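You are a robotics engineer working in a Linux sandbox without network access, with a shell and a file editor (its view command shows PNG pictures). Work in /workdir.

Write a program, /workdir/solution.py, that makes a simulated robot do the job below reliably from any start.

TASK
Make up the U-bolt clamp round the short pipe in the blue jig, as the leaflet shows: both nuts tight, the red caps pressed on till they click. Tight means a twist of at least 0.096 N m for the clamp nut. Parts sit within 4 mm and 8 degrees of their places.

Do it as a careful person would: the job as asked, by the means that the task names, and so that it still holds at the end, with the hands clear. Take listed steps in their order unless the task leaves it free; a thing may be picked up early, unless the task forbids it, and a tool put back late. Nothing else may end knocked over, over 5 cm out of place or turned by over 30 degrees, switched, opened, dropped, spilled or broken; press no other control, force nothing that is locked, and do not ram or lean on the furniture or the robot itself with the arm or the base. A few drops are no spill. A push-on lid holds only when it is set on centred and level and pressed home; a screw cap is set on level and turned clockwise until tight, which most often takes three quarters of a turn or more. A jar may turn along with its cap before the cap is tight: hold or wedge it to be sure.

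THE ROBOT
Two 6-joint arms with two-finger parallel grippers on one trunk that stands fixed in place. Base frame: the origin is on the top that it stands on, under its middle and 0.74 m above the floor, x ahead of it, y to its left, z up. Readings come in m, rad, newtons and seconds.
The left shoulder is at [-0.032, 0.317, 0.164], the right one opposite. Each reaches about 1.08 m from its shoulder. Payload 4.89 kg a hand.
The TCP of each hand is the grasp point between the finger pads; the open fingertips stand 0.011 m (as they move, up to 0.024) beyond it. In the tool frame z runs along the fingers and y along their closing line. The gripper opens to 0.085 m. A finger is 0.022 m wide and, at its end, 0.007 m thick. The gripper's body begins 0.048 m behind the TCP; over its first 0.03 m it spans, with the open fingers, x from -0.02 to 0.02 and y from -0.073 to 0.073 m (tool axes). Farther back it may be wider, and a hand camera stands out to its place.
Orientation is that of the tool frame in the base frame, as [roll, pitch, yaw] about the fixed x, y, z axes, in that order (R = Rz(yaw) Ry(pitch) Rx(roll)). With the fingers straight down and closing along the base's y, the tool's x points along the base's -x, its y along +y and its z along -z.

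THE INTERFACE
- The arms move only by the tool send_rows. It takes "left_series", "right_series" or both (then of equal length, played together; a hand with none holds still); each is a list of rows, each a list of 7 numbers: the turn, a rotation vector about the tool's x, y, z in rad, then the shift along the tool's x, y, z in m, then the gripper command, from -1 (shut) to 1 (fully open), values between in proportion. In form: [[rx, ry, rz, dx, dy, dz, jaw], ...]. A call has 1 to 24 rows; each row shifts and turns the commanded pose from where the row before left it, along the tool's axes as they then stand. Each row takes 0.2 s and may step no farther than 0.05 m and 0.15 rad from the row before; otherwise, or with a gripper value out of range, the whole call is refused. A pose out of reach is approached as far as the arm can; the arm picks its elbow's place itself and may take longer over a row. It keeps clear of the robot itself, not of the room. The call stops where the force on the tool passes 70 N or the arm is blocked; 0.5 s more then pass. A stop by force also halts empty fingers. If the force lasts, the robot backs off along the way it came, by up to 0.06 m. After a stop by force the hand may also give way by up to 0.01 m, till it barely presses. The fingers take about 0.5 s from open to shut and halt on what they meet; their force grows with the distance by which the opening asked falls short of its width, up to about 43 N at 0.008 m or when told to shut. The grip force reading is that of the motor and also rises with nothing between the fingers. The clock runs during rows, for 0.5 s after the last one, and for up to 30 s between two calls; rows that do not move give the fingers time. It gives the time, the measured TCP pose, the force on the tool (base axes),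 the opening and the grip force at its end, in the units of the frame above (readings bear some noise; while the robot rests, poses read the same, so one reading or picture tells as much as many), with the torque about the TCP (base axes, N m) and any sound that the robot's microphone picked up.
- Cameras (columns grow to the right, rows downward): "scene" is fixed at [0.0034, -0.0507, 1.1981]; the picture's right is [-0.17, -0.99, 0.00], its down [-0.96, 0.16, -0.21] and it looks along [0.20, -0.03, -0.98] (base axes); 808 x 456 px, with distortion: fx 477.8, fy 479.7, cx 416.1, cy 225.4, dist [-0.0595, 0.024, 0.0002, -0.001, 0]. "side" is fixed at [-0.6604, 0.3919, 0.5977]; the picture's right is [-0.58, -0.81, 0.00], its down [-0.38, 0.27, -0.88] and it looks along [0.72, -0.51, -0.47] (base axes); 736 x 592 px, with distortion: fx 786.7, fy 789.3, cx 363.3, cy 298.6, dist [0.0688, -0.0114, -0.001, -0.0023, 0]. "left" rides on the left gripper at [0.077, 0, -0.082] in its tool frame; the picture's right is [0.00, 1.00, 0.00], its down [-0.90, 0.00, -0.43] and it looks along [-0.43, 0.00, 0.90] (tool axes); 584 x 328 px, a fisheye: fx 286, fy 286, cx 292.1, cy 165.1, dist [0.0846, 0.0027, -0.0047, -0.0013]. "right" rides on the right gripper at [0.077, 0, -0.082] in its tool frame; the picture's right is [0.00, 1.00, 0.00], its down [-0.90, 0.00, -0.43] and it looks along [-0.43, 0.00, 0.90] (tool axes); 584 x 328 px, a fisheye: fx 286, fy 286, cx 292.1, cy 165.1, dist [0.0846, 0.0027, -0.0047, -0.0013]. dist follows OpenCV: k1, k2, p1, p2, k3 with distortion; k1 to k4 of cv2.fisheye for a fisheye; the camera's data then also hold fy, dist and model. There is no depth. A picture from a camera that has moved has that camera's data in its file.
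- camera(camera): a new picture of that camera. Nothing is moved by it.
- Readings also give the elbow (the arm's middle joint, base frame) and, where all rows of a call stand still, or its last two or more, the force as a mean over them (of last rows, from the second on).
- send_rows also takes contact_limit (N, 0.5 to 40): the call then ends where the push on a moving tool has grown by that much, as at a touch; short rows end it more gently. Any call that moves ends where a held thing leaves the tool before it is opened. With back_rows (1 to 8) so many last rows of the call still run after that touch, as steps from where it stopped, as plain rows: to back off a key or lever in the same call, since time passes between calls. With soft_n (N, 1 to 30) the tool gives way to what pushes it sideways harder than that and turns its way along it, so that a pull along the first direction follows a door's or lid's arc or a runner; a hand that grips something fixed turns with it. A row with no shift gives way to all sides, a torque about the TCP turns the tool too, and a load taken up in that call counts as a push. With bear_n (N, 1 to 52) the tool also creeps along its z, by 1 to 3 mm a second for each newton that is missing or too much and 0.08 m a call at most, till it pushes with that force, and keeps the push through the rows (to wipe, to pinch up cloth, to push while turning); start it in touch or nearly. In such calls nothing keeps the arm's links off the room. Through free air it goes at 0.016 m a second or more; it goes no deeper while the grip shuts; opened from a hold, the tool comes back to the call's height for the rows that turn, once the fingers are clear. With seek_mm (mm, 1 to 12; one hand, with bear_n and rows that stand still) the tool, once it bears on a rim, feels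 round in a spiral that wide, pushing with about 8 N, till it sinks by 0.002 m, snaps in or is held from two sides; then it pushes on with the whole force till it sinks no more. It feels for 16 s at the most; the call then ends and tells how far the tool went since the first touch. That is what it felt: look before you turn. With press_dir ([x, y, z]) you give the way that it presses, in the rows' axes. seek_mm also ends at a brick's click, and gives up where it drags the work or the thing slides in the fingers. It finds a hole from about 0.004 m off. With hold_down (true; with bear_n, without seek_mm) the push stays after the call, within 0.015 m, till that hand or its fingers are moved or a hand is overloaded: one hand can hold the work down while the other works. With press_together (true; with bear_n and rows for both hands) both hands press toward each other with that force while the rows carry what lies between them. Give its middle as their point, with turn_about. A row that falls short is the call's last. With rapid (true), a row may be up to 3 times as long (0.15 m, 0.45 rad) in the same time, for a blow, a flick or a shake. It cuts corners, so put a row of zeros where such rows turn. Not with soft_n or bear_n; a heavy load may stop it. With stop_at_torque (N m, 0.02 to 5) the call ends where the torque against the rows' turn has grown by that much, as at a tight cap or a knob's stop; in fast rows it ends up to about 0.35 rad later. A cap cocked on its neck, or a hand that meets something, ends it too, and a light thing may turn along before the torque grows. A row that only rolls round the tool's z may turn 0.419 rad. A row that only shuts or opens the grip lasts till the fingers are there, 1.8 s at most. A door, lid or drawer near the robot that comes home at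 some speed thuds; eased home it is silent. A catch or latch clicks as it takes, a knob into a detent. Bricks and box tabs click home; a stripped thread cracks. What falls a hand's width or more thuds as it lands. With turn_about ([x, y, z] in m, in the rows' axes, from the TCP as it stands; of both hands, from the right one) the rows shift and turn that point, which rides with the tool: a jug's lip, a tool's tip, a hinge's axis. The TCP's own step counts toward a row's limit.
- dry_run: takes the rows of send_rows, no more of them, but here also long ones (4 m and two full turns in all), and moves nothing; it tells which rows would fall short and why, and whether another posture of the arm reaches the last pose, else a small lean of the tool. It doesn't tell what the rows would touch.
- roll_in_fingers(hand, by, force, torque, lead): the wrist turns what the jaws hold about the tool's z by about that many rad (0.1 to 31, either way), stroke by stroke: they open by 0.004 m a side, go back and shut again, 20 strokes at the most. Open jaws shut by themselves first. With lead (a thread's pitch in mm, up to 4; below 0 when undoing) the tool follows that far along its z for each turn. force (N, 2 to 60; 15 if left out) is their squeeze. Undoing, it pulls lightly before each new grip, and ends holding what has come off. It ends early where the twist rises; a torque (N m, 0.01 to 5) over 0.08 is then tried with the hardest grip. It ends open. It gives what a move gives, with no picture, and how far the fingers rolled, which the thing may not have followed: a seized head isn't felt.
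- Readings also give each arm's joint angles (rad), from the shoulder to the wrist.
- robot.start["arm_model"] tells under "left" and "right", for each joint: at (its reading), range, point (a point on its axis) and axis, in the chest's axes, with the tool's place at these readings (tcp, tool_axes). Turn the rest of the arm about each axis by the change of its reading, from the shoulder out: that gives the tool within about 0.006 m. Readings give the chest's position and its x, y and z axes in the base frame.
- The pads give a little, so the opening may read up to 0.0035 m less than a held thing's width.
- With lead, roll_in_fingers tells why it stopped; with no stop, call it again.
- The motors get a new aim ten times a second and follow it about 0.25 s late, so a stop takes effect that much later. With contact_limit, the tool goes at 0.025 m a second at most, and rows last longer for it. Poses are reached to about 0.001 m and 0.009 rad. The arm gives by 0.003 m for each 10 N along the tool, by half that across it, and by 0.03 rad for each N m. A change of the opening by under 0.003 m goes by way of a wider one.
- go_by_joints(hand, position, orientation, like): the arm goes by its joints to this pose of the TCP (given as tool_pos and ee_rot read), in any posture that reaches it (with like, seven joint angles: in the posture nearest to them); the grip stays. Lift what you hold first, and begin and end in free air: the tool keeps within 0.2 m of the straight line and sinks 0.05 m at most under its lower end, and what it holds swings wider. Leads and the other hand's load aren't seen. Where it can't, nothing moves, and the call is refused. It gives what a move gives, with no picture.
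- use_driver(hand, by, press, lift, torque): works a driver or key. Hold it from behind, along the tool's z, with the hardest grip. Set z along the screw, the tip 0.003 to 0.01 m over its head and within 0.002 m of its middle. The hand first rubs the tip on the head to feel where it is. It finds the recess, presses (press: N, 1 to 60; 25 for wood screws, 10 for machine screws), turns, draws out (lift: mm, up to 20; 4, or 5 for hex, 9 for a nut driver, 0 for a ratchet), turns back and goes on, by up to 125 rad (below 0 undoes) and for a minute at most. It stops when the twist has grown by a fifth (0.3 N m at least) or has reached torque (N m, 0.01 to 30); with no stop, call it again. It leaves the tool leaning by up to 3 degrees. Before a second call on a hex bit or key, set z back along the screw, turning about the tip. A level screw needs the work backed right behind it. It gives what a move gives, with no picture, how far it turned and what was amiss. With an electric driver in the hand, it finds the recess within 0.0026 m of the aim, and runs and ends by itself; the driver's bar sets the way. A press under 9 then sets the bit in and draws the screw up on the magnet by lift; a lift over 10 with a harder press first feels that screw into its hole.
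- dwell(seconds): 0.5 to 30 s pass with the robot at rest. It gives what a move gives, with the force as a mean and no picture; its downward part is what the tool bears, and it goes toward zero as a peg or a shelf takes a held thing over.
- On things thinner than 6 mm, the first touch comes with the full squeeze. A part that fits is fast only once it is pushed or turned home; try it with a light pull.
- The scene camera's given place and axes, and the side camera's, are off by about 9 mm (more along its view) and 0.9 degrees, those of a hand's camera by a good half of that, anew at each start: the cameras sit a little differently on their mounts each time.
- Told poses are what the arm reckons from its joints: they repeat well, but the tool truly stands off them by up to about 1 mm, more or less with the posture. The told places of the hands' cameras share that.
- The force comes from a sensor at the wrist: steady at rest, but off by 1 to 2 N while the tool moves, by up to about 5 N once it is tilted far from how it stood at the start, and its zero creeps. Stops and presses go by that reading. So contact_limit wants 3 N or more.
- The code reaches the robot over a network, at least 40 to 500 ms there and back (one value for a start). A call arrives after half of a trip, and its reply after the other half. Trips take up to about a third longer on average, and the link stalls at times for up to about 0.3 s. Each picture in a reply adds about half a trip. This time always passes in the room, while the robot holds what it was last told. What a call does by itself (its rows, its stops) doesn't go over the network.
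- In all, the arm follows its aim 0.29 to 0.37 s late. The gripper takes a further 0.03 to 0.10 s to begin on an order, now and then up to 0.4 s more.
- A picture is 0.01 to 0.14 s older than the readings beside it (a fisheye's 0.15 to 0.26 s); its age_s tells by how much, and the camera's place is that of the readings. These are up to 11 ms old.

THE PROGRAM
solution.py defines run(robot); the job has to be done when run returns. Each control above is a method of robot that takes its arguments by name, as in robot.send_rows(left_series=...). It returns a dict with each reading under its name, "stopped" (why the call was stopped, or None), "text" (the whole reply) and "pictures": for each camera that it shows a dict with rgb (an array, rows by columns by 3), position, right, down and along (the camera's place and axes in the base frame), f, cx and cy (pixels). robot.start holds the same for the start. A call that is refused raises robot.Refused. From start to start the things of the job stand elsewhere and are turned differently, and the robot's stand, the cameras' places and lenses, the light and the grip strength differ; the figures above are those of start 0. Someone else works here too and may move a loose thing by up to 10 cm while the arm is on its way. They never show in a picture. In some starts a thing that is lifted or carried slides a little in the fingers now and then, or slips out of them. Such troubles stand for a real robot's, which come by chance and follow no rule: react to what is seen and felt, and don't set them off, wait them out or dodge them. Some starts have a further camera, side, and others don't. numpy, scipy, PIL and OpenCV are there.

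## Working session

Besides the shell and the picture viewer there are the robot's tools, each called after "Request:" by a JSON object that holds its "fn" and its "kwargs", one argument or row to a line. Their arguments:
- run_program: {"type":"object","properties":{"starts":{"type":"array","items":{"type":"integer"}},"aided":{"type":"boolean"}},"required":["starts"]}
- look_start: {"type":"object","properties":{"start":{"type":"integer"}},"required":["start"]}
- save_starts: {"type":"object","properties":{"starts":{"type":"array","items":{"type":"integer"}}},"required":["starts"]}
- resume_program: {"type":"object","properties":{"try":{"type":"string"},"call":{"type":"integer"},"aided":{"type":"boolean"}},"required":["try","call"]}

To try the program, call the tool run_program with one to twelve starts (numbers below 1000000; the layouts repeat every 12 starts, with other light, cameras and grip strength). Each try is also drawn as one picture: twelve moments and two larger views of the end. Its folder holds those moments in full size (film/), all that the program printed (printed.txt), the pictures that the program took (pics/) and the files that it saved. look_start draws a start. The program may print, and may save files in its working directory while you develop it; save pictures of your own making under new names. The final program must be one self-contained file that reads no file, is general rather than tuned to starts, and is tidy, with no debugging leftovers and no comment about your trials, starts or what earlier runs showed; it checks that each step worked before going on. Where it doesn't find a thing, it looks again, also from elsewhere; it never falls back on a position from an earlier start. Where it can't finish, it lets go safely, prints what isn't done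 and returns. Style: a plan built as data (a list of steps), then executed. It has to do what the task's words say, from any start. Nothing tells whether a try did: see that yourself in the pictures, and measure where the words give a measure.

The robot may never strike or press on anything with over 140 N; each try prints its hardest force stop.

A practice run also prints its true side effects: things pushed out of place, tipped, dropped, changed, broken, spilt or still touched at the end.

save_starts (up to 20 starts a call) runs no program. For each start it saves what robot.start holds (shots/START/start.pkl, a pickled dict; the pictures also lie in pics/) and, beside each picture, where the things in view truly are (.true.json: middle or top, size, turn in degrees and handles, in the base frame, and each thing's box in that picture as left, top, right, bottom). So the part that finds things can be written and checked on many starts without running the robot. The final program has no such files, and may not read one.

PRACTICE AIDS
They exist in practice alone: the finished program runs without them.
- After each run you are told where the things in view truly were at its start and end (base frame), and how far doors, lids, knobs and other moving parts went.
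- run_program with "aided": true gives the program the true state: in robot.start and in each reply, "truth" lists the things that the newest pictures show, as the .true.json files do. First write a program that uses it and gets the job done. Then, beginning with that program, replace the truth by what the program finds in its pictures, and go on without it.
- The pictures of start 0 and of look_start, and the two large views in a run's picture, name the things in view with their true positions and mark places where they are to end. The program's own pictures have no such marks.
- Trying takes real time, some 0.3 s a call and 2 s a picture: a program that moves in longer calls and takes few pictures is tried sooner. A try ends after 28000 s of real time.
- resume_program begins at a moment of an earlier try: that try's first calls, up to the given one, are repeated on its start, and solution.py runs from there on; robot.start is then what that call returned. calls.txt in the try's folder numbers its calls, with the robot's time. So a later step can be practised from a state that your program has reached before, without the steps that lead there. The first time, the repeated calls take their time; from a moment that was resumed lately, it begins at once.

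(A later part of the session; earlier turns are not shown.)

```bash
cd /workdir; wc -l src/*.py; cat src/a_geometry.py src/b_shapes.py
```

```text
  119 src/a_geometry.py
  261 src/b_shapes.py
  224 src/c_vision.py
  229 src/d_motion.py
  167 src/e_arm.py
  186 src/f_bench.py
  213 src/g_handling.py
  244 src/h_task.py
 1643 total
"""Make up a U-bolt clamp round a short pipe in a jig, with two arms and their hand cameras.

Parts are found by fitting their edges to the pictures, moves are planned against a
model of the arms and the bench, and the job itself is the list of steps in PLAN.
Poses are 4 x 4 matrices. Lengths are in metres, but the parts are drawn in millimetres.
"""
import functools
import itertools
from dataclasses import dataclass, replace

import cv2
import numpy as np
from numpy.lib.stride_tricks import sliding_window_view
from scipy.optimize import least_squares
from scipy.spatial import ConvexHull
from scipy.spatial.transform import Rotation

MM = 0.001
PI = np.pi
X, Y, Z = np.eye(3)
inverse = np.linalg.inv


class Setback(Exception):
    """An action did not work out; the step may be tried again."""


# ---------------------------------------------------------------- geometry

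def frame(place=(0, 0, 0), turn=(0, 0, 0)):
    pose = np.eye(4)
    pose[:3, :3] = cv2.Rodrigues(np.array(turn, float))[0]
    pose[:3, 3] = place
    return pose


def turned(axis, angle):
    return frame(turn=axis * angle)


def turns(count, span=2 * PI):
    return np.arange(count) * span / count


def moved(pose, shift=(0, 0, 0), turn=(0, 0, 0)):
    """The pose shifted, and turned about its own origin, in the outer frame's axes."""
    result = frame(turn=turn) @ pose
    result[:3, 3] = pose[:3, 3] + shift
    return result


def at_height(pose, height):
    return moved(pose, (height - pose[2, 3]) * Z)


def carry(pose, points):
    return np.asarray(points) @ pose[:3, :3].T + pose[:3, 3]


def length(vectors):
    return np.sqrt(np.einsum('...i,...i', vectors, vectors))


def unit(vectors):
    return vectors / (length(vectors)[..., None] + 1e-12)


def difference(start, end):
    """The shift and the rotation vector that lead from one pose to another."""
    turn = Rotation.from_matrix(end[:3, :3] @ start[:3, :3].T).as_rotvec()
    return end[:3, 3] - start[:3, 3], turn


def straight(start, end, step=0.03, twist=0.14):
    """Evenly spaced poses along a straight line, without the first."""
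    shift, turn = difference(start, end)
    count = int(max(length(shift) / step, length(turn) / twist)) + 1
    return [moved(start, shift * k / count, turn * k / count) for k in range(1, count + 1)]


def segment_distance(points, starts, ends):
    """Distances from points (..., n, 3) to segments (..., m, 3), as (..., n, m)."""
    along = (ends - starts)[..., None, :, :]
    offset = points[..., :, None, :] - starts[..., None, :, :]
    share = np.einsum('...i,...i', offset, along) / (length(along) ** 2 + 1e-12)
    return length(offset - np.clip(share, 0, 1)[..., None] * along)


def hull(points):
    """The faces of a convex solid, as rows (normal, offset) that are negative inside."""
    return np.unique(ConvexHull(points).equations.round(7), axis=0)


def beyond(direction, offset):
    """The solid that fills all space from this offset on, in this direction."""
    return np.append(-direction, offset)[None]


def corners(xs, ys, zs):
    return np.array(list(itertools.product(xs, ys, zs)), float)


def solid_distances(points, solids):
    """A lower bound on the distance from each point to each solid."""
    return np.stack([(points @ faces[:, :3].T + faces[:, 3]).max(-1) for faces in solids], -1)


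def screened(points, eye, solids, inset=0.3 * MM):
    """Which points have a solid between them and the eye."""
    hidden = np.zeros(len(points), bool)
    for faces in solids:
        depth = points @ faces[:, :3].T + faces[:, 3] + inset
        rate = (eye - points) @ faces[:, :3].T + 1e-12
        enter = np.where(rate < 0, -depth / rate, 0).max(1).clip(0)
        leave = np.where(rate > 0, -depth / rate, 1).min(1).clip(None, 1)
        hidden |= enter < leave
    return hidden


# ---------------------------------------------------------------- the things

class Shape:
    """What a thing looks like: its edges, its round bars and the solids that it fills.

    Of a dull thing, only the edges that lie on its silhouette can be seen.
    """

    def __init__(self, dull=False):
        self.dull = dull
        self.edges = np.zeros((0, 6))
        self.bars = np.zeros((0, 7))
        self.vertices = np.zeros((0, 3))
        self.solids = []

    def line(self, start, end, spacing=4):
        self.edges = np.vstack([self.edges, self.spaced(start, end, spacing)])
        return self

    @staticmethod
    def spaced(start, end, spacing):
        run = np.subtract(end, start, dtype=float)
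        count = max(2, round(length(run) / spacing))
        points = start + run * np.linspace(0, 1, count + 2)[1:-1, None]
        return np.hstack([points * MM, np.tile(unit(run), (count, 1))])

    def loop(self, points, spacing=4):
        for start, end in zip(points, np.roll(points, 1, axis=0)):
            self.line(start, end, spacing)
        return self

    def rectangle(self, xs, ys, z, spacing=4):
        return self.loop(corners(xs, ys, [z])[[0, 1, 3, 2]], spacing)

    def ring(self, centre, radius, axis=Z, count=20):
        points = circle(centre, radius, axis, count)
        tangents = unit(np.cross(axis, points - centre))
        self.edges = np.vstack([self.edges, np.hstack([points * MM, tangents])])
        return self

    def solid(self, points):
        self.vertices = np.vstack([self.vertices, points * MM])
        self.solids.append(hull(points * MM))
        return self

    def box(self, xs, ys, zs):
        return self.solid(corners(xs, ys, zs))

    def rod(self, start, end, radius, sides=12):
        axis = unit(np.subtract(end, start, dtype=float))
        return self.solid(np.vstack([circle(at, radius, axis, sides) for at in (start, end)]))

    def bar(self, start, end, radius, spacing=4):
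        spine = self.spaced(start, end, spacing)
        for side in (-1, 1):
            self.bars = np.vstack([self.bars, np.insert(spine, 6, side * radius * MM, axis=1)])
        return self.rod(start, end, radius)

    def solids_at(self, pose):
        return [faces @ inverse(pose) for faces in self.solids]

    def outline(self, eye):
        """Points and directions of the edges that show from the eye (in the shape's frame)."""
        spine, axis, radius = self.bars[:, :3], self.bars[:, 3:6], self.bars[:, 6:]
        across = np.cross(axis, eye - spine)
        lean = (radius / length(across)[:, None]).clip(-1, 1)
        rim = np.sqrt(1 - lean ** 2) * unit(across) + lean * np.cross(unit(across), axis)
        edges = np.vstack([self.edges, np.hstack([spine + radius * rim, axis])])
        edges = edges[~screened(edges[:, :3], eye, self.solids)]
        if self.dull:
            edges = edges[~screened(edges[:, :3], 2 * edges[:, :3] - eye, self.solids, 0.1 * MM)]
        return edges[:, :3], edges[:, 3:]


def circle(centre, radius, axis=Z, count=12):
    first = Y if abs(axis[0]) > 0.9 else unit(X - axis[0] * axis)
    angles = np.arange(count)[:, None] * 2 * PI / count
    return centre + radius * (np.cos(angles) * first + np.sin(angles) * np.cross(axis, first))


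def jig_shape():
    shape = Shape().box((-42, 42), (-56, 56), (0, 8)).box((-12, 12), (-78, 78), (0, 4))
    for s in (-1, 1):
        shape.line((42 * s, -56, 8), (42 * s, 56, 8)).line((-12, 78 * s, 4), (12, 78 * s, 4))
        shape.line((-14, 46 * s, 58), (14, 46 * s, 58), 3).ring((0, 68 * s, 8), 5, count=12)
        shape.line((36 * s, -12, 20.5), (36 * s, 12, 20.5))
        shape.box((-14, 14), (23.3 * s, 46 * s), (8, 58)).box((8 * s, 36 * s), (-12, 12), (8, 20.5))
        for r in (-1, 1):
            shape.line((12 * r, 56 * s, 8), (42 * r, 56 * s, 8))
            shape.line((12 * r, 56 * s, 4), (12 * r, 78 * s, 4))
            shape.line((14 * r, 23.3 * s, 58), (14 * r, 46 * s, 58), 3)
            shape.line((8 * s, 12 * r, 20.5), (36 * s, 12 * r, 20.5))
    return shape


def leaflet_shape():
    shape = Shape().line((0, -210, 2), (0, 210, 2), 10)
    for y in (-210, 210):
        shape.line((0, y, 2), (46, y, 68), 4)
    return shape.solid(np.vstack([corners((0, 193), (-210, 210), [0]),
                                  corners((183, 193), (-210, 210), [265])]))


def holder_shape():
    shape = Shape(dull=True).box((-35, 35), (-60, 60), (0, 6))
    shape.rectangle((-35, 35), (-60, 60), 0).rectangle((-35, 35), (-60, 60), 6)
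    return shape.box((-14, 14), (22, 46), (6, 51)).box((-14, 14), (-46, -22), (6, 51))


def board_shape():
    shape = Shape().rectangle((-30, 30), (-58, 58), 15).box((-30, 30), (-58, 58), (0, 15))
    shape.rectangle((-30, 30), (-58, 58), 0)
    return shape.rod((0, -28, 15), (0, -28, 26), 9).rod((0, 28, 15), (0, 28, 26), 9)


def rest_shape():
    shape = Shape(dull=True).box((-22, 22), (-30, 30), (0, 10)).rectangle((-22, 22), (-30, 30), 0)
    for ys in ((-30, -18), (18, 30)):
        shape.box((-22, 22), ys, (10, 20)).rectangle((-22, 22), ys, 20)
    return shape.rectangle((-22, 22), (-18, 18), 10)


def ubolt_shape():
    shape = Shape()
    bend = [(0, 28 * np.cos(a), 34 - 28 * np.sin(a)) for a in np.linspace(0, PI, 9)]
    for start, end in zip(bend, bend[1:]):
        shape.bar(start, end, 6, 5)
    for y in (-28, 28):
        shape.bar((0, y, 34), (0, y, 88), 6).ring((0, y, 89), 5.3)
    return shape


def stud_tips_shape():
    shape = Shape()
    for y in (-28, 28):
        shape.bar((0, y, 78), (0, y, 88), 6, 1.5).ring((0, y, 89), 5.3)
    return shape


def pipe_shape():
    shape = Shape().bar((-42, 0, 21), (42, 0, 21), 21, 3)
    for x, radius in itertools.product((-42, 42), (18, 21)):
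        shape.ring((x, 0, 21), radius, X, 20)
    return shape


def saddle_shape():
    shape = Shape().rectangle((-42, 42), (-13, 13), 17)
    shape.box((-42, 42), (-13, 13), (8.5, 16.5)).box((-20, 20), (-13, 13), (0, 8.5))
    return shape.ring((-28, 0, 17), 6.7).ring((28, 0, 17), 6.7)


def washer_shape():
    shape = Shape().ring((0, 0, 3.1), 12.1, count=28).ring((0, 0, 3.1), 6.5)
    return shape.rod((0, 0, 0), (0, 0, 2.5), 12)


def nut_shape():
    shape = Shape().ring((0, 0, 11.8), 6.1).rod((0, 0, 0), (0, 0, 10.2), 10.75, 6)
    for z in (1.3, 10.6):
        shape.loop(circle((0, 0, z), 10.75, count=6), 2.7)
    return shape


def cap_shape():
    shape = Shape().bar((0, 0, 0), (0, 0, 14.4), 7.8, 3)
    return shape.ring((0, 0, 14.4), 7.5).ring((0, 0, 0.5), 7.8)


def tinted(colour, red, green, blue):
    """Whether a patch has this colour, given its channels as multiples of the bench top's."""
    return {'red': red > 1.5 * green,
            'yellow': green > 1.1 * blue and red < 1.25 * green,
            'wood': green > 1.2 * blue and red > 1.17 * green,
            'blue': blue > 1.3 * red,
            'black': green < 0.5,
            'grey': 0.33 < green < 1,
            'white': min(red, green, blue) > 1.05,
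            'steel': green > 0.5 and max(red, green, blue) < 1.25 * min(red, green, blue)}[colour]


@dataclass(eq=False)
class Kind:
    """A kind of thing. It looks the same after a turn of 1/folds about z, and is gripped along y.

    hold is the point (x, z) that the pads cover, and how far past it the fingertips go (mm).
    tumbles are the turns about y after which it may also lie, once it has been dropped.
    support is the share of its edges that a picture must show for it to count as found.
    """
    name: str
    shape: Shape
    colour: str
    folds: int
    count: int = 1
    width: float = 0.0
    hold: tuple = ()
    tumbles: tuple = ()
    carries: tuple = ()
    support: float = 0.6

    @property
    def radius(self):
        return length(self.shape.vertices[:, :2]).max()

    @property
    def large(self):
        return self.radius > 0.03

    def bears(self, kind):
        return any(carried is kind for carried, _ in self.carries)

    def lies(self, tumble):
        """The poses in which it may rest on the origin after this tumble."""
        points = carry(turned(Y, tumble), self.shape.vertices)
        sway = points.mean(0) - self.shape.vertices.mean(0)
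        resting = frame(-np.append(sway[:2], points[:, 2].min()), tumble * Y)
        span = 2 * PI / (1 if tumble % PI else self.folds)
        yaws = turns(int(span * self.radius / 0.004) or 1, span) - span / 2
        return [turned(Z, yaw) @ resting for yaw in yaws if self is not LEAFLET or abs(yaw) < 0.6]


ROUND = 12
UBOLT = Kind('U-bolt', ubolt_shape(), 'steel', 2, 1, 0.068, (0, 76, 12), (PI / 2,), support=0.53)
PIPE = Kind('pipe', pipe_shape(), 'steel', 2, 1, 0.042, (-29, 21, 9), (PI / 2,), support=0.47)
SADDLE = Kind('saddle', saddle_shape(), 'yellow', 2, 1, 0.026, (0, 12.5, 3.5))
WASHER = Kind('washer', washer_shape(), 'steel', ROUND, 2, 0.024, (0, 1.25, 3.75))
NUT = Kind('nut', nut_shape(), 'steel', 6, 2, 0.019, (0, 5, 3), support=0.53)
CAP = Kind('cap', cap_shape(), 'red', ROUND, 2, 0.016, (0, 8, 4.5), (PI / 2,))
JIG = Kind('jig', jig_shape(), 'blue', 2)
LEAFLET = Kind('leaflet', leaflet_shape(), 'white', 1)
PIPE_REST = Kind('pipe rest', rest_shape(), 'wood', 2)
HOLDER = Kind('holder', holder_shape(), 'black', 2, carries=((UBOLT, (0, 0, 0.007)),))
BOARD = Kind('washer board', board_shape(), 'grey', 2,
             carries=((WASHER, (0, -0.028, 0.026)), (WASHER, (0, 0.028, 0.026))))
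LOOSE = (BOARD, WASHER, HOLDER, UBOLT, PIPE_REST, SADDLE, CAP, NUT, PIPE)
STUD_TIPS = stud_tips_shape()


@dataclass(eq=False)
class Thing:
    kind: Kind
    pose: np.ndarray
    support: float = 1.0

    @property
    def solids(self):
        return self.kind.shape.solids_at(self.pose)

    @property
    def centre(self):
        return carry(self.pose, self.kind.shape.vertices.mean(0))


def clash(one, other):
    """Whether two things would stand in each other."""
    def enters(a, b):
        rim = carry(a.pose, a.kind.shape.vertices) - a.centre
        return solid_distances(a.centre + np.vstack([0.8 * rim, 0.4 * rim]), b.solids).min() < 0

    related = one.kind.bears(other.kind) or other.kind.bears(one.kind)
    return not related and (enters(one, other) or enters(other, one))
```

```bash
cd /workdir; cat src/c_vision.py
```

```text
# ---------------------------------------------------------------- seeing

CELL, TILE, DIRECTIONS = 1.5 * MM, 54, 8
MAP_CORNER, MAP_CELLS = np.array([-0.24, -0.72]), np.array([600, 920])


class Sight:
    """What a hand's camera takes in from one pose of the hand."""

    def __init__(self, arm, tool, screens):
        self.arm, self.lens, self.tool, self.screens = arm, arm.lens, tool, screens

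    @property
    def eye(self):
        return carry(self.tool, self.arm.mount[:3, 3])

    def spread(self, angle):
        """How far from the picture's middle a ray at this angle falls, in focal lengths."""
        k = np.append(self.lens.get('dist', []), np.zeros(5))
        if self.lens.get('model') == 'fisheye':
            return angle * np.polyval([k[3], k[2], k[1], k[0], 1], angle ** 2)
        slope = np.tan(angle)
        return slope * np.polyval([k[4], k[1], k[0], 1], slope ** 2)

    def project(self, points):
        local = carry(inverse(self.tool @ self.arm.mount), points)
        aside = length(local[..., :2]) + 1e-12
        scale = self.spread(np.arctan2(aside, local[..., 2]).clip(0, 1.4)) / aside
        focus = self.lens['f'], self.lens.get('fy', self.lens['f'])
        return local[..., :2] * scale[..., None] * focus + (self.lens['cx'], self.lens['cy'])

    def shows(self, points, screens=(), border=3):
        pixels = self.project(points)
        seen = ((pixels > border) & (pixels + border < self.lens['rgb'].shape[1::-1])).all(-1)
        seen[seen] = ~screened(points[seen], self.eye, [*self.screens, *screens])
        return seen

    def displays(self, thing, screens, share):
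        """Whether this share of the thing's outline is in sight, and not too far aslant."""
        points, _ = thing.kind.shape.outline(carry(inverse(thing.pose), self.eye))
        seen = self.shows(carry(thing.pose, points), screens)
        return seen.sum() > share * len(seen) and unit(self.eye - thing.centre)[2] > 0.7

    def covers(self, spots, screens=(), radius=0.02):
        """Which spots of the bench show whole, and not too far aslant to make out a part."""
        rims = (spots[:, None] + circle(0.01 * Z, radius, count=4)).reshape(-1, 3)
        whole = self.shows(rims, screens).reshape(-1, 4).all(1)
        return whole & (unit(self.eye - spots)[:, 2] > 0.74)


class View(Sight):
    """A picture from a hand's camera."""

    def __init__(self, arm, tool, screens, rgb):
        super().__init__(arm, tool, screens)
        self.rgb = cv2.GaussianBlur(rgb.astype(np.float32), (0, 0), 0.7)
        self.slopes = np.gradient(self.rgb, axis=(1, 0))
        self.grain = np.percentile(length(np.hypot(*self.slopes)), 40)
        self.grey = np.median(self.rgb[:len(rgb) * 2 // 3].reshape(-1, 3), axis=0)

    def outline(self, shape, pose, screens=()):
        """The shape's visible edge points, and the edges' normals in the picture."""
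        points, tangents = shape.outline(carry(inverse(pose), self.eye))
        seen = self.shows(carry(pose, points), screens)
        points, tangents = points[seen], tangents[seen]
        run = self.project(carry(pose, points + MM * tangents)) - self.project(carry(pose, points))
        return points, unit(run[:, ::-1] * (1, -1))

    def coloured(self, kind, pose, screens=()):
        """Whether the picture has the kind's colour just inside its outline."""
        points, _ = self.outline(kind.shape, pose, screens)
        if not len(points):
            return False
        inside = carry(pose, 0.8 * points + 0.2 * kind.shape.edges[:, :3].mean(0))
        patch = sampled(self.rgb, self.project(inside)[None])[0]
        return tinted(kind.colour, *(np.median(patch, axis=0) + 4) / (self.grey + 4))

    def matches(self, shape, pose, reach, screens=()):
        """For each edge point, the nearest clear edge of the picture within reach (pixels)."""
        points, normals = self.outline(shape, pose, screens)
        if not len(points):
            return points, normals, normals, np.zeros(0)
        pixels = self.project(carry(pose, points))
        steps = np.arange(-reach - 0.5, reach + 0.51, 0.5)
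        grid = pixels[:, None] + steps[:, None] * normals[:, None]
        right, down = (sampled(slope, grid, cv2.INTER_CUBIC) for slope in self.slopes)
        cos, sin = normals.T[..., None, None]
        slope, askew = length(right * cos + down * sin), length(right * sin - down * cos)[:, 1:-1]
        before, peak, after = slope[:, :-2], slope[:, 1:-1], slope[:, 2:]
        offset = steps[1:-1] + (before - after) / np.minimum(before - 2 * peak + after, -1e-6) / 4
        strength = np.where((peak >= before) & (peak >= after) & (peak > askew), peak, 0)
        best = np.arange(len(points)), (strength * np.exp(-(steps[1:-1] / reach) ** 2)).argmax(1)
        weights = (strength ** 2 / (strength ** 2 + 2 * askew ** 2 + (2.5 * self.grain) ** 2))[best]
        return points, normals, pixels + offset[best].clip(-9, 9)[:, None] * normals, weights

    def edge_map(self, screens):
        """How clear an edge each cell of the bench top shows, for each direction of edge."""
        ticks = [low + (4 * np.arange(n // 4) + 1.5) * CELL for low, n in zip(MAP_CORNER, MAP_CELLS)]
        coarse = np.stack(np.meshgrid(*ticks, [0.0], indexing='ij'), -1)[:, :, 0]
        seen = self.shows(coarse.reshape(-1, 3), screens).reshape(coarse.shape[:2])
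        pixels, seen = (cv2.resize(part.astype(np.float32), None, fx=4, fy=4)
                        for part in (self.project(coarse), seen))
        plan = cv2.GaussianBlur(sampled(self.rgb, pixels), (0, 0), 0.6)
        slope_x, slope_y = np.gradient(plan, axis=(0, 1))
        xx, xy, yy = (np.einsum('ijk,ijk->ij', a, b) for a, b in
                      ((slope_x, slope_x), (slope_x, slope_y), (slope_y, slope_y)))
        layers = []
        for angle in np.arange(DIRECTIONS) * PI / DIRECTIONS:
            along = xx * np.cos(angle) ** 2 + xy * np.sin(2 * angle) + yy * np.sin(angle) ** 2
            clear = (xx + yy - 3 * along).clip(0) / (xx + yy + (2 * self.grain) ** 2)
            clear = np.where(seen > 0.9, clear, 0.1).astype(np.float32)
            layers.append((clear + cv2.dilate(clear, np.ones((3, 3)))) / 2)
        return sliding_window_view(np.array(layers), (TILE, TILE), axis=(1, 2))

    def proposals(self, edge_map, shape, poses, tiles):
        """Shifted copies of these poses where the shape matches the map, the best first."""
        found, eye = [], self.eye
        steep = unit(eye - tiles)[:, 2]
        for tile in tiles[(self.shows(tiles, border=-40) & (steep > 0.62)) | (steep > 0.8)]:
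            scores = []
            for pose in (moved(pose, tile) for pose in poses):
                points, tangents = shape.outline(carry(inverse(pose), eye))
                rays = carry(pose, [points, points + MM * tangents]) - eye
                stretch = -eye[2] / rays[..., 2:]
                spots, ahead = (eye + rays * stretch)[..., :2]
                layer = np.round(np.arctan2(*(ahead - spots).T[::-1]) * DIRECTIONS / PI).astype(int)
                cells = np.round((spots - MAP_CORNER) / CELL - TILE / 2).clip(0, MAP_CELLS - TILE)
                scores.append(edge_map[(layer % DIRECTIONS, *cells.astype(int).T)].sum(0)
                              / (len(spots) + 1))
            best, choice = np.max(scores, 0), np.argmax(scores, 0)
            for cell in np.argwhere((best > 0.3) & (best == cv2.dilate(best, np.ones((9, 9))))):
                shift = np.append((cell - TILE / 2) * CELL / np.append(stretch, 1).mean(), 0)
                found.append((best[tuple(cell)], moved(poses[choice[tuple(cell)]], tile + shift)))
        taken = []
        for _, pose in sorted(found, key=lambda find: -find[0])[:80]:
            if all(length(pose[:3, 3] - place) > 0.005 for place in taken):
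                taken.append(pose[:3, 3])
                yield pose


def sampled(image, pixels, method=cv2.INTER_LINEAR):
    return cv2.remap(image, pixels.astype(np.float32), None, method,
                     borderMode=cv2.BORDER_REPLICATE)


def misfit(view, pose, matches):
    points, normals, targets, _ = matches
    return ((view.project(carry(pose, points)) - targets) * normals).sum(1)


def support(view, pose, matches):
    """The share of a shape's edges that were found where they should be."""
    hits = matches[3] * (np.abs(misfit(view, pose, matches)) < 1)
    return hits.sum() / (len(hits) + 2)


def fit(view, shape, guess, slack, screens=(), axes=np.eye(3), reaches=(4, 2.5, 1.5)):
    """The pose near the guess that best lays the shape's edges on the picture's edges.

    slack gives the likely error of the guess along and about the axes; 0 holds it.
    Returns the pose and its support.
    """
    spans = np.diag(slack)[:, np.nonzero(slack)[0]]
    state = np.zeros(spans.shape[1])

    def posed(values):
        return moved(guess, axes @ (spans @ values)[:3], axes @ (spans @ values)[3:])

    def errors(values):
        return np.append(misfit(view, posed(values), found) * found[3], 0.2 * values)

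    for reach in reaches:
        found = view.matches(shape, posed(state), reach, screens)
        state = least_squares(errors, state, loss='cauchy', f_scale=reach / 3, max_nfev=8).x
    return posed(state), support(view, posed(state), found)


def best_fit(view, shape, guesses, slack, *args, **options):
    best = guesses[0], 0.0
    for guess in guesses:
        best = max(best, fit(view, shape, guess, slack, *args, **options), key=lambda f: f[1])
        if best[1] > 0.85:
            break
    return best


def around(pose, radius):
    """The pose, and four more that are shifted a little to each side."""
    return [pose] + [moved(pose, shift) for shift in circle(0 * Z, radius, count=4)]


def sighting(view, shape, guess):
    """The edges of a thing that stands within a few centimetres of the guess."""
    place = guess[:3, 3]
    poses = [moved(guess, -place, yaw * Z) for yaw in np.linspace(-0.08, 0.08, 9)]
    guesses = list(view.proposals(view.edge_map(()), shape, poses, place[None]))[:2] + [guess]
    pose, _ = best_fit(view, shape, guesses, [0.01, 0.01, 0.005, 0, 0, 0.03], reaches=(5, 3, 2))
    return view.matches(shape, pose, 2)


def adjust_mount(arm, views, shape, guess):
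    """Fit the camera's mount and a fixed thing's pose to several views; returns that pose."""
    def apply(state):
        arm.mount = arm.told_mount @ frame(0.004 * state[:3], 0.007 * state[3:6])
        return moved(guess, (*0.02 * state[6:8], 0), 0.05 * state[8] * Z)

    def errors(state):
        pose = apply(state)
        misfits = [misfit(view, pose, edges) * edges[3] for view, edges in zip(views, found)]
        return np.concatenate(misfits + [0.5 * state])

    state, found = np.zeros(9), [sighting(view, shape, guess) for view in views]
    for reach in (3, 2, 1.5, 1.5):
        state = least_squares(errors, state, loss='soft_l1', f_scale=0.4).x
        pose = apply(state)
        found = [view.matches(shape, pose, reach) for view in views]
    if min(support(view, pose, edges) for view, edges in zip(views, found)) < 0.35:
        arm.mount = arm.told_mount
        raise Setback(f'the views from the {arm.hand} hand disagree')
    return pose
```

```bash
cd /workdir; cat src/d_motion.py src/e_arm.py
```

```text
# ---------------------------------------------------------------- the arms

HANDS = {'right': -1, 'left': 1}
DOWN = turned(X, PI)
JOINT_LOW = np.array([-1.5, -1.6, 0.2, -1.1, 0.5, -2.98])
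JOINT_HIGH = np.array([2.45, 1.9, 2.8, 4.7, 2.64, 2.98])
JOINT_COST = np.array([1, 1, 0.8, 0.5, 0.5, 0.25])
PARKED = {'left': np.array([1.75, 0.03, 0.45, 0.48, PI / 2, 0.5]),
          'right': np.array([2.3, 0.0, 0.45, 0.45, PI / 2, 0.5])}
UPPER_ARM, FOREARM, WRIST_SIDE, WRIST_LINK, HAND_LENGTH = 0.425, 0.392, 0.134, 0.1, 0.242
FULLY_OPEN = 0.085
RANDOM = np.random.default_rng(0)

# Capsules of an arm: foot, shoulder, upper arm, elbow, forearm and three wrist links.
LINK_RADII = np.array([0.086, 0.066, 0.058, 0.06, 0.042, 0.042, 0.042, 0.042])
LINK_BALLS = [0, 4, 9, 4, 12, 6, 5, 5]
# Capsules of the camera mast between the arms: start, end, radius.
MAST = np.array([[0, 0, 0, 0, 0, 0.035, 0.052],
                 [0, 0, 0.1, -0.1, 0, 0.5, 0.02],
                 [-0.07, 0.012, 0.1, 0.064, 0.012, 0.1, 0.018],
                 [-0.07, -0.012, 0.1, 0.064, -0.012, 0.1, 0.018],
                 [-0.1, 0, 0.5, -0.2, 0, 0.9, 0.035],
                 [-0.2, -0.04, 0.97, -0.2, 0.04, 0.97, 0.09]])


def arm_root(hand):
    return np.array([0.06, 0.42 * HANDS[hand], 0.164])


def arm_axes(hand, swing):
    """The level directions along the arm's plane and across it."""
    cos, sin, side = np.cos(swing), np.sin(swing), HANDS[hand]
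    return cos * X - side * sin * Y, -sin * X - side * cos * Y


def forward(hand, joints):
    """Tool poses, and the starts and ends of the links' capsules, for rows of joint angles."""
    swing, lift, bend, nod, lean, roll = np.atleast_2d(joints).T[..., None]
    out, across = arm_axes(hand, swing)
    root = arm_root(hand) + 0 * out
    upper = UPPER_ARM * (np.sin(lift) * out + np.cos(lift) * Z)
    elbow = root + 0.007 * across + upper
    wrist = elbow + FOREARM * (np.sin(lift + bend) * out + np.cos(lift + bend) * Z)
    knuckle = wrist + (WRIST_SIDE - 0.007) * across
    pitch = lift + bend - nod
    link = np.cos(pitch) * out - np.sin(pitch) * Z
    head = knuckle + WRIST_LINK * link
    z = np.cos(lean) * across - np.sin(lean) * (np.sin(pitch) * out + np.cos(pitch) * Z)
    x = HANDS[hand] * np.sin(roll) * np.cross(z, link) - np.cos(roll) * link
    tools = np.tile(np.eye(4), (len(out), 1, 1))
    tools[:, :3] = np.stack([x, np.cross(z, x), z, head + HAND_LENGTH * z], -1)
    starts = [root - 0.16 * Z, root + 0.04 * across, root + 0.138 * across, elbow, elbow,
              wrist - 0.02 * across, knuckle - 0.015 * link, head - 0.02 * z]
    ends = [root + 0.015 * Z, root + 0.158 * across, root + 0.138 * across + upper,
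            elbow + 0.145 * across, wrist, knuckle, head + 0.01 * link, head + 0.1 * z]
    return tools, np.stack(starts, 1), np.stack(ends, 1)


def backward(hand, tools):
    """Joint angles for tool poses, with the elbow up; rows of NaN where there are none."""
    tools = np.reshape(tools, (-1, 4, 4))
    x, z = tools[:, :3, 0], tools[:, :3, 2]
    head = tools[:, :3, 3] - HAND_LENGTH * z - arm_root(hand)
    with np.errstate(invalid='ignore'):
        swing = (np.arctan2(-HANDS[hand] * head[:, 1], head[:, 0])
                 - np.arcsin(WRIST_SIDE / length(head[:, :2])))
        out, across = arm_axes(hand, swing[:, None])
        lean = np.arccos((z * across).sum(1))
        pitch = np.arctan2(-(z * out).sum(1), -z[:, 2])
        link = np.cos(pitch)[:, None] * out - np.sin(pitch)[:, None] * Z
        knuckle = head - WRIST_LINK * link
        far, high = (knuckle * out).sum(1), knuckle[:, 2]
        bend = np.arccos((far ** 2 + high ** 2 - UPPER_ARM ** 2 - FOREARM ** 2)
                         / (2 * UPPER_ARM * FOREARM))
    lift = np.arctan2(far, high) - np.arctan2(FOREARM * np.sin(bend),
                                              UPPER_ARM + FOREARM * np.cos(bend))
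    roll = np.arctan2(HANDS[hand] * (x * np.cross(z, link)).sum(1), -(x * link).sum(1))
    joints = np.stack([swing, lift, bend, lift + bend - pitch, lean, roll], 1)
    joints[~((joints > JOINT_LOW) & (joints < JOINT_HIGH)).all(1)] = np.nan
    return joints


def fingertip(opening):
    """How far the fingertips stand beyond the TCP; they swing on parallel links."""
    return np.sqrt(0.057 ** 2 - (opening / 2 - 0.0063) ** 2) - 0.033


def hand_balls(opening):
    """Balls (x, y, z, radius) in the tool's frame that cover the gripper and its camera."""
    half, tip = opening / 2, fingertip(opening)
    balls = [(0, 0, -0.11, 0.04), (0.05, 0, -0.11, 0.016), (0.083, 0, -0.094, 0.024)]
    for side in (-1, 1):
        balls += [(x, side * (half + 0.0035), tip - back, 0.0045)
                  for x in (-0.0075, 0, 0.0075) for back in (0.0045, 0.012)]
        for x in (-0.005, 0.005):
            balls += [(x, side * (half + 0.007), tip - 0.024, 0.008),
                      (x, side * (half + 0.012), tip - 0.04, 0.013),
                      (x, side * (0.5 * half + 0.033), tip - 0.06, 0.016),
                      (x, side * (0.25 * half + 0.047), -0.07, 0.017)]
        balls.append((0, side * 0.02, -0.076, 0.028))
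    return np.array(balls)


def fingers_shape(opening):
    """The fingers as they stand in the hand camera's way."""
    half, tip = opening / 2 / MM, fingertip(opening) / MM
    shape = Shape()
    for s in (-1, 1):
        shape.solid(np.vstack([corners((-12, 12), (s * half, s * (half + 9)), [tip + 1]),
                               corners((-12, 12), (s * half, s * (half + 20)), [tip - 38])]))
        shape.solid(np.vstack([corners((-20, 20), (s * half, s * (half + 32)), [tip - 37]),
                               corners((-20, 20), (s * 8, s * 75), [-70])]))
    return shape


def arm_capsules(hand, joints):
    _, starts, ends = forward(hand, joints)
    return np.column_stack([starts[0], ends[0], LINK_RADII])


def capsule_solids(capsules):
    shape = Shape()
    for capsule in capsules / MM:
        shape.rod(capsule[:3], capsule[3:6], 0.92 * capsule[6], 8)
    return shape.solids


@dataclass
class Space:
    """What an arm keeps clear of: things by the gap, the robot and the room by the berth."""
    hand: str
    balls: np.ndarray
    capsules: np.ndarray
    room: list
    things: list
    gap: float
    berth: float

    def margins(self, joints):
        """The room to spare at each row of joint angles, from each obstacle."""
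        tools, starts, ends = forward(self.hand, joints)
        link = np.repeat(np.arange(8), LINK_BALLS)
        share = np.concatenate([np.linspace(0, 1, count) for count in LINK_BALLS])[:, None]
        in_hand = self.balls[:, :3] @ tools[:, :3, :3].transpose(0, 2, 1) + tools[:, None, :3, 3]
        points = np.hstack([starts[:, link] * (1 - share) + ends[:, link] * share, in_hand])
        radii = np.concatenate([LINK_RADII[link], self.balls[:, 3]])[:, None]
        wrist = sum(LINK_BALLS[:5])
        others = segment_distance(points, self.capsules[:, :3], self.capsules[:, 3:6])
        own = segment_distance(points[:, wrist:], starts[:, :3], ends[:, :3])
        spare = [others - self.capsules[:, 6] - radii - self.berth,
                 own - LINK_RADII[:3] - radii[wrist:] - 0.008,
                 solid_distances(points, self.room) - radii - self.berth,
                 solid_distances(points[:, wrist:], self.things) - radii[wrist:] - self.gap]
        return np.hstack([part.min(1) for part in spare])

    def clearance(self, joints):
        """The least margin at each row of joint angles; below zero where the arm cannot be."""
        joints = np.atleast_2d(joints)
        result = np.full(len(joints), -1.0)
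        rows = np.flatnonzero(~np.isnan(joints).any(1))
        for first in range(0, len(rows), 200):
            result[rows[first:first + 200]] = self.margins(joints[rows[first:first + 200]]).min(1)
        return result

    def clearance_at(self, tools):
        return self.clearance(backward(self.hand, tools))

    def passable(self, start, end, least):
        count = int(np.abs((end - start) * JOINT_COST).sum() / 0.025) + 2
        way = np.linspace(start, end, count)
        return all((self.margins(part) >= least).all() for part in (way[::8], way))

    def route(self, start, goal, rounds=150):
        """Joint angles to pass through, from two random trees grown till they meet."""
        least = np.minimum(0, self.margins([start, goal]).min(0) - MM)
        if self.passable(start, goal, least):
            return [start, goal]
        low, high = np.minimum(start, goal), np.maximum(start, goal)
        trees = [[start]], [[goal]]
        vias = [backward(self.hand, moved(tool, rise * Z))[0]
                for rise in (0.03, 0.06, 0.15) for tool in forward(self.hand, [start, goal])[0]]
        for spread in np.linspace(0.3, 1.2, rounds):
            via = RANDOM.uniform(low - spread, high + spread)
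            via[3:5] = np.array([via[1] + via[2], PI / 2]) + RANDOM.normal(0, 0.1 * spread, 2)
            vias.append(np.clip(via, JOINT_LOW, JOINT_HIGH))
        vias = np.array(vias)[self.clearance(vias) > 0]
        detours = length((vias - start) * JOINT_COST) + length((vias - goal) * JOINT_COST)
        for via in vias[detours.argsort()]:
            joined = []
            for tree in trees:
                nearest = sorted(tree, key=lambda way: length((way[-1] - via) * JOINT_COST))
                way = next((w for w in nearest[:3] if self.passable(w[-1], via, least)), None)
                if way:
                    tree.append(way + [via])
                    joined.append(way)
            if len(joined) == 2:
                return self.shortened(joined[0] + [via] + joined[1][::-1], least)
        if self.berth < 0.015:
            raise Setback(f'the {self.hand} arm has no clear way')
        return replace(self, berth=0.012).route(start, goal, 4 * rounds)

    def shortened(self, way, least):
        for skip in range(len(way) - 1, 1, -1):
            if self.passable(way[0], way[skip], least):
                return way[:1] + self.shortened(way[skip:], least)
        return way[:1] + self.shortened(way[1:], least) if len(way) > 1 else way


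def poses_along(hand, way):
    """Tool poses, one for each row, that take the arm through these joint angles."""
    poses = []
    for start, end in zip(way, way[1:]):
        fine = forward(hand, np.linspace(start, end, 21))[0]
        steps = np.array([difference(a, b) for a, b in zip(fine, fine[1:])])
        count = int((20 * length(steps) / [0.04, 0.135]).max()) + 1
        poses += list(forward(hand, np.linspace(start, end, count + 1)[1:])[0])
        poses.append(poses[-1])
    return poses


def rows_between(start, poses, opening):
    jaw = float(np.clip(2 * opening / FULLY_OPEN - 1, -1, 1))
    rows = []
    for before, after in zip([start] + poses, poses):
        shift, turn = difference(np.eye(4), inverse(before) @ after)
        rows.append([*turn.tolist(), *shift.tolist(), jaw])
    return rows




# ---------------------------------------------------------------- driving an arm

CLICKS = 'click', 'snap'
SQUEEZE = 0.011


class Arm:
    """One arm: its readings, its moves, its camera and what it holds."""

    def __init__(self, bench, hand):
        self.bench, self.hand = bench, hand
        self.aim, self.opening = self.tool, FULLY_OPEN
        self.lens = self.picture()
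        self.mount = self.told_mount = inverse(self.tool) @ self.camera_pose(self.lens)
        self.jig = self.load = self.grip = None
        self.ready = False

    def read(self, name):
        return self.bench.reply[f'{self.hand}_{name}']

    @property
    def tool(self):
        turn = Rotation.from_euler('xyz', self.read('ee_rot')).as_rotvec()
        return frame(self.read('tool_pos'), turn)

    @property
    def joints(self):
        return np.delete(self.read('joint angles'), 2)

    @property
    def other(self):
        return next(arm for arm in self.bench.arms if arm is not self)

    @property
    def parked(self):
        return np.abs(self.joints - PARKED[self.hand]).max() < 0.15

    def effort(self, tools):
        """How much moving it takes to get to each of these poses."""
        way = np.abs((backward(self.hand, tools) - self.joints) * JOINT_COST).sum(1)
        return way + (0 if self.other.parked else 3)

    def can_descend(self, tool, opening, without=(), roomy=False):
        """Whether the hand can come straight down to this pose, past all but these things."""
        joints = backward(self.hand, [moved(tool, rise * Z) for rise in np.linspace(0, 0.125, 6)])
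        if np.isnan(joints).any():
            return False
        space = self.bench.space(self, opening, without=without)
        return (replace(space, gap=0.003, berth=0.018) if roomy else space).clearance(joints).min() > 0

    def call(self, control, **arguments):
        try:
            self.bench.reply = getattr(self.bench.robot, control)(**arguments)
        except self.bench.robot.Refused as refusal:
            self.aim = self.tool
            raise Setback(f'the robot refused a move: {refusal}') from refusal
        self.bench.clicked |= any(word in str(self.bench.reply.get('heard')) for word in CLICKS)
        return self.bench.reply

    def send(self, poses, **options):
        """Go through the poses. Returns whether a guarded move ended at a touch."""
        for first in range(0, len(poses), 24):
            part = poses[first:first + 24]
            rows = {f'{self.hand}_series': rows_between(self.aim, part, self.opening)}
            reply = self.call('send_rows', **rows, **options)
            short = length(difference(part[-1], self.tool)[0]) > 0.012 and 'bear_n' not in options
            astray = reply['stopped'] or 'bear_n' in options or 'out of reach' in reply['text']
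            self.aim = self.tool if astray or short else part[-1]
            self.check_load()
            if reply['stopped'] and 'as much as was asked' in reply['stopped']:
                return True
            if reply['stopped'] or short:
                raise Setback(reply['stopped'] or f'the {self.hand} arm fell short')
        return False

    def check_load(self):
        if self.load and self.read('opening') < self.load.kind.width - 0.6 * SQUEEZE:
            thing, self.load = self.load, None
            self.bench.lose(thing, self.tool[:3, 3])
            raise Setback(f'the {thing.kind.name} slipped out of the fingers')

    def glide(self, goal, step=0.025):
        self.send(straight(self.aim, goal, step) + [goal])

    def feel(self, goal, force=4, step=0.004):
        """Move straight and slowly; returns whether something was touched on the way."""
        return self.send(straight(self.aim, goal, step) + [goal], contact_limit=force)

    def settle(self, goal):
        """Go to the goal, then take out what is left of the error."""
        self.glide(goal)
        for _ in range(3):
            error = difference(self.tool, goal)[0]
            if length(error * (1, 1, 0.5)) < 0.45 * MM:
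                break
            self.glide(moved(self.aim, error - 0.3 * MM * unit(error)))
        self.aim = goal
        if length(difference(self.tool, goal)[0]) > 0.002:
            self.aim = self.tool
            raise Setback(f'the {self.hand} arm fell short')

    def rise(self, height):
        self.glide(moved(self.aim, max(height - self.aim[2, 3], 0) * Z))

    def jaws(self, opening):
        self.opening = opening
        self.send([self.aim])

    def release(self, opening):
        self.load = None
        self.jaws(min(opening, FULLY_OPEN))

    def press(self, force):
        """Bear on what the fingers touch, and draw back."""
        self.send([self.aim] * 8, bear_n=force)
        self.glide(moved(self.aim, 0.03 * Z))
        self.aim = self.tool

    def roll(self, angle, torque, pitch):
        """Screw on what is between the fingers. Returns how far, and whether it met the torque."""
        reply = self.call('roll_in_fingers', hand=self.hand, by=angle, torque=torque, lead=pitch / MM)
        self.aim = self.tool
        return reply['fingers rolled'], 'torque asked for' in (reply['stopped'] or '')

    def follow(self, goal):
        opening = max(self.opening, self.read('opening'))
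        space = self.bench.space(self, opening, travelling=True, other=self.other.joints)
        self.send(poses_along(self.hand, space.route(self.joints, goal)))
        self.aim = self.tool

    def park(self):
        if not self.parked:
            self.follow(PARKED[self.hand])

    def travel(self, tool):
        self.other.park()
        self.follow(backward(self.hand, tool)[0])

    def picture(self):
        return self.bench.robot.camera(camera=self.hand)['pictures'][self.hand]

    @staticmethod
    def camera_pose(picture):
        axes = np.column_stack([picture['right'], picture['down'], picture['along']])
        return frame(picture['position'], Rotation.from_matrix(axes).as_rotvec())

    def screens(self, tool, opening, joints):
        """The parts of the robot that may stand in this camera's way."""
        own = capsule_solids(arm_capsules(self.hand, joints)[:3])
        return fingers_shape(opening).solids_at(tool) + own + STANDING[self.other.hand]

    def look(self):
        picture, tool = self.picture(), self.tool
        tool[:3, :3] = (self.camera_pose(picture) @ inverse(self.told_mount))[:3, :3]
        screens = self.screens(tool, self.read('opening'), self.joints)
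        return View(self, tool, screens, picture['rgb'])


STANDING = {hand: capsule_solids(np.vstack([MAST[:4], arm_capsules(hand, joints)[:3]]))
            for hand, joints in PARKED.items()}


def over(place, height, yaw, tilt=0.0):
    """A tool pose with the fingers down, tilted about their closing line."""
    return frame((place[0], place[1], height), yaw * Z) @ DOWN @ turned(Y, tilt)
```

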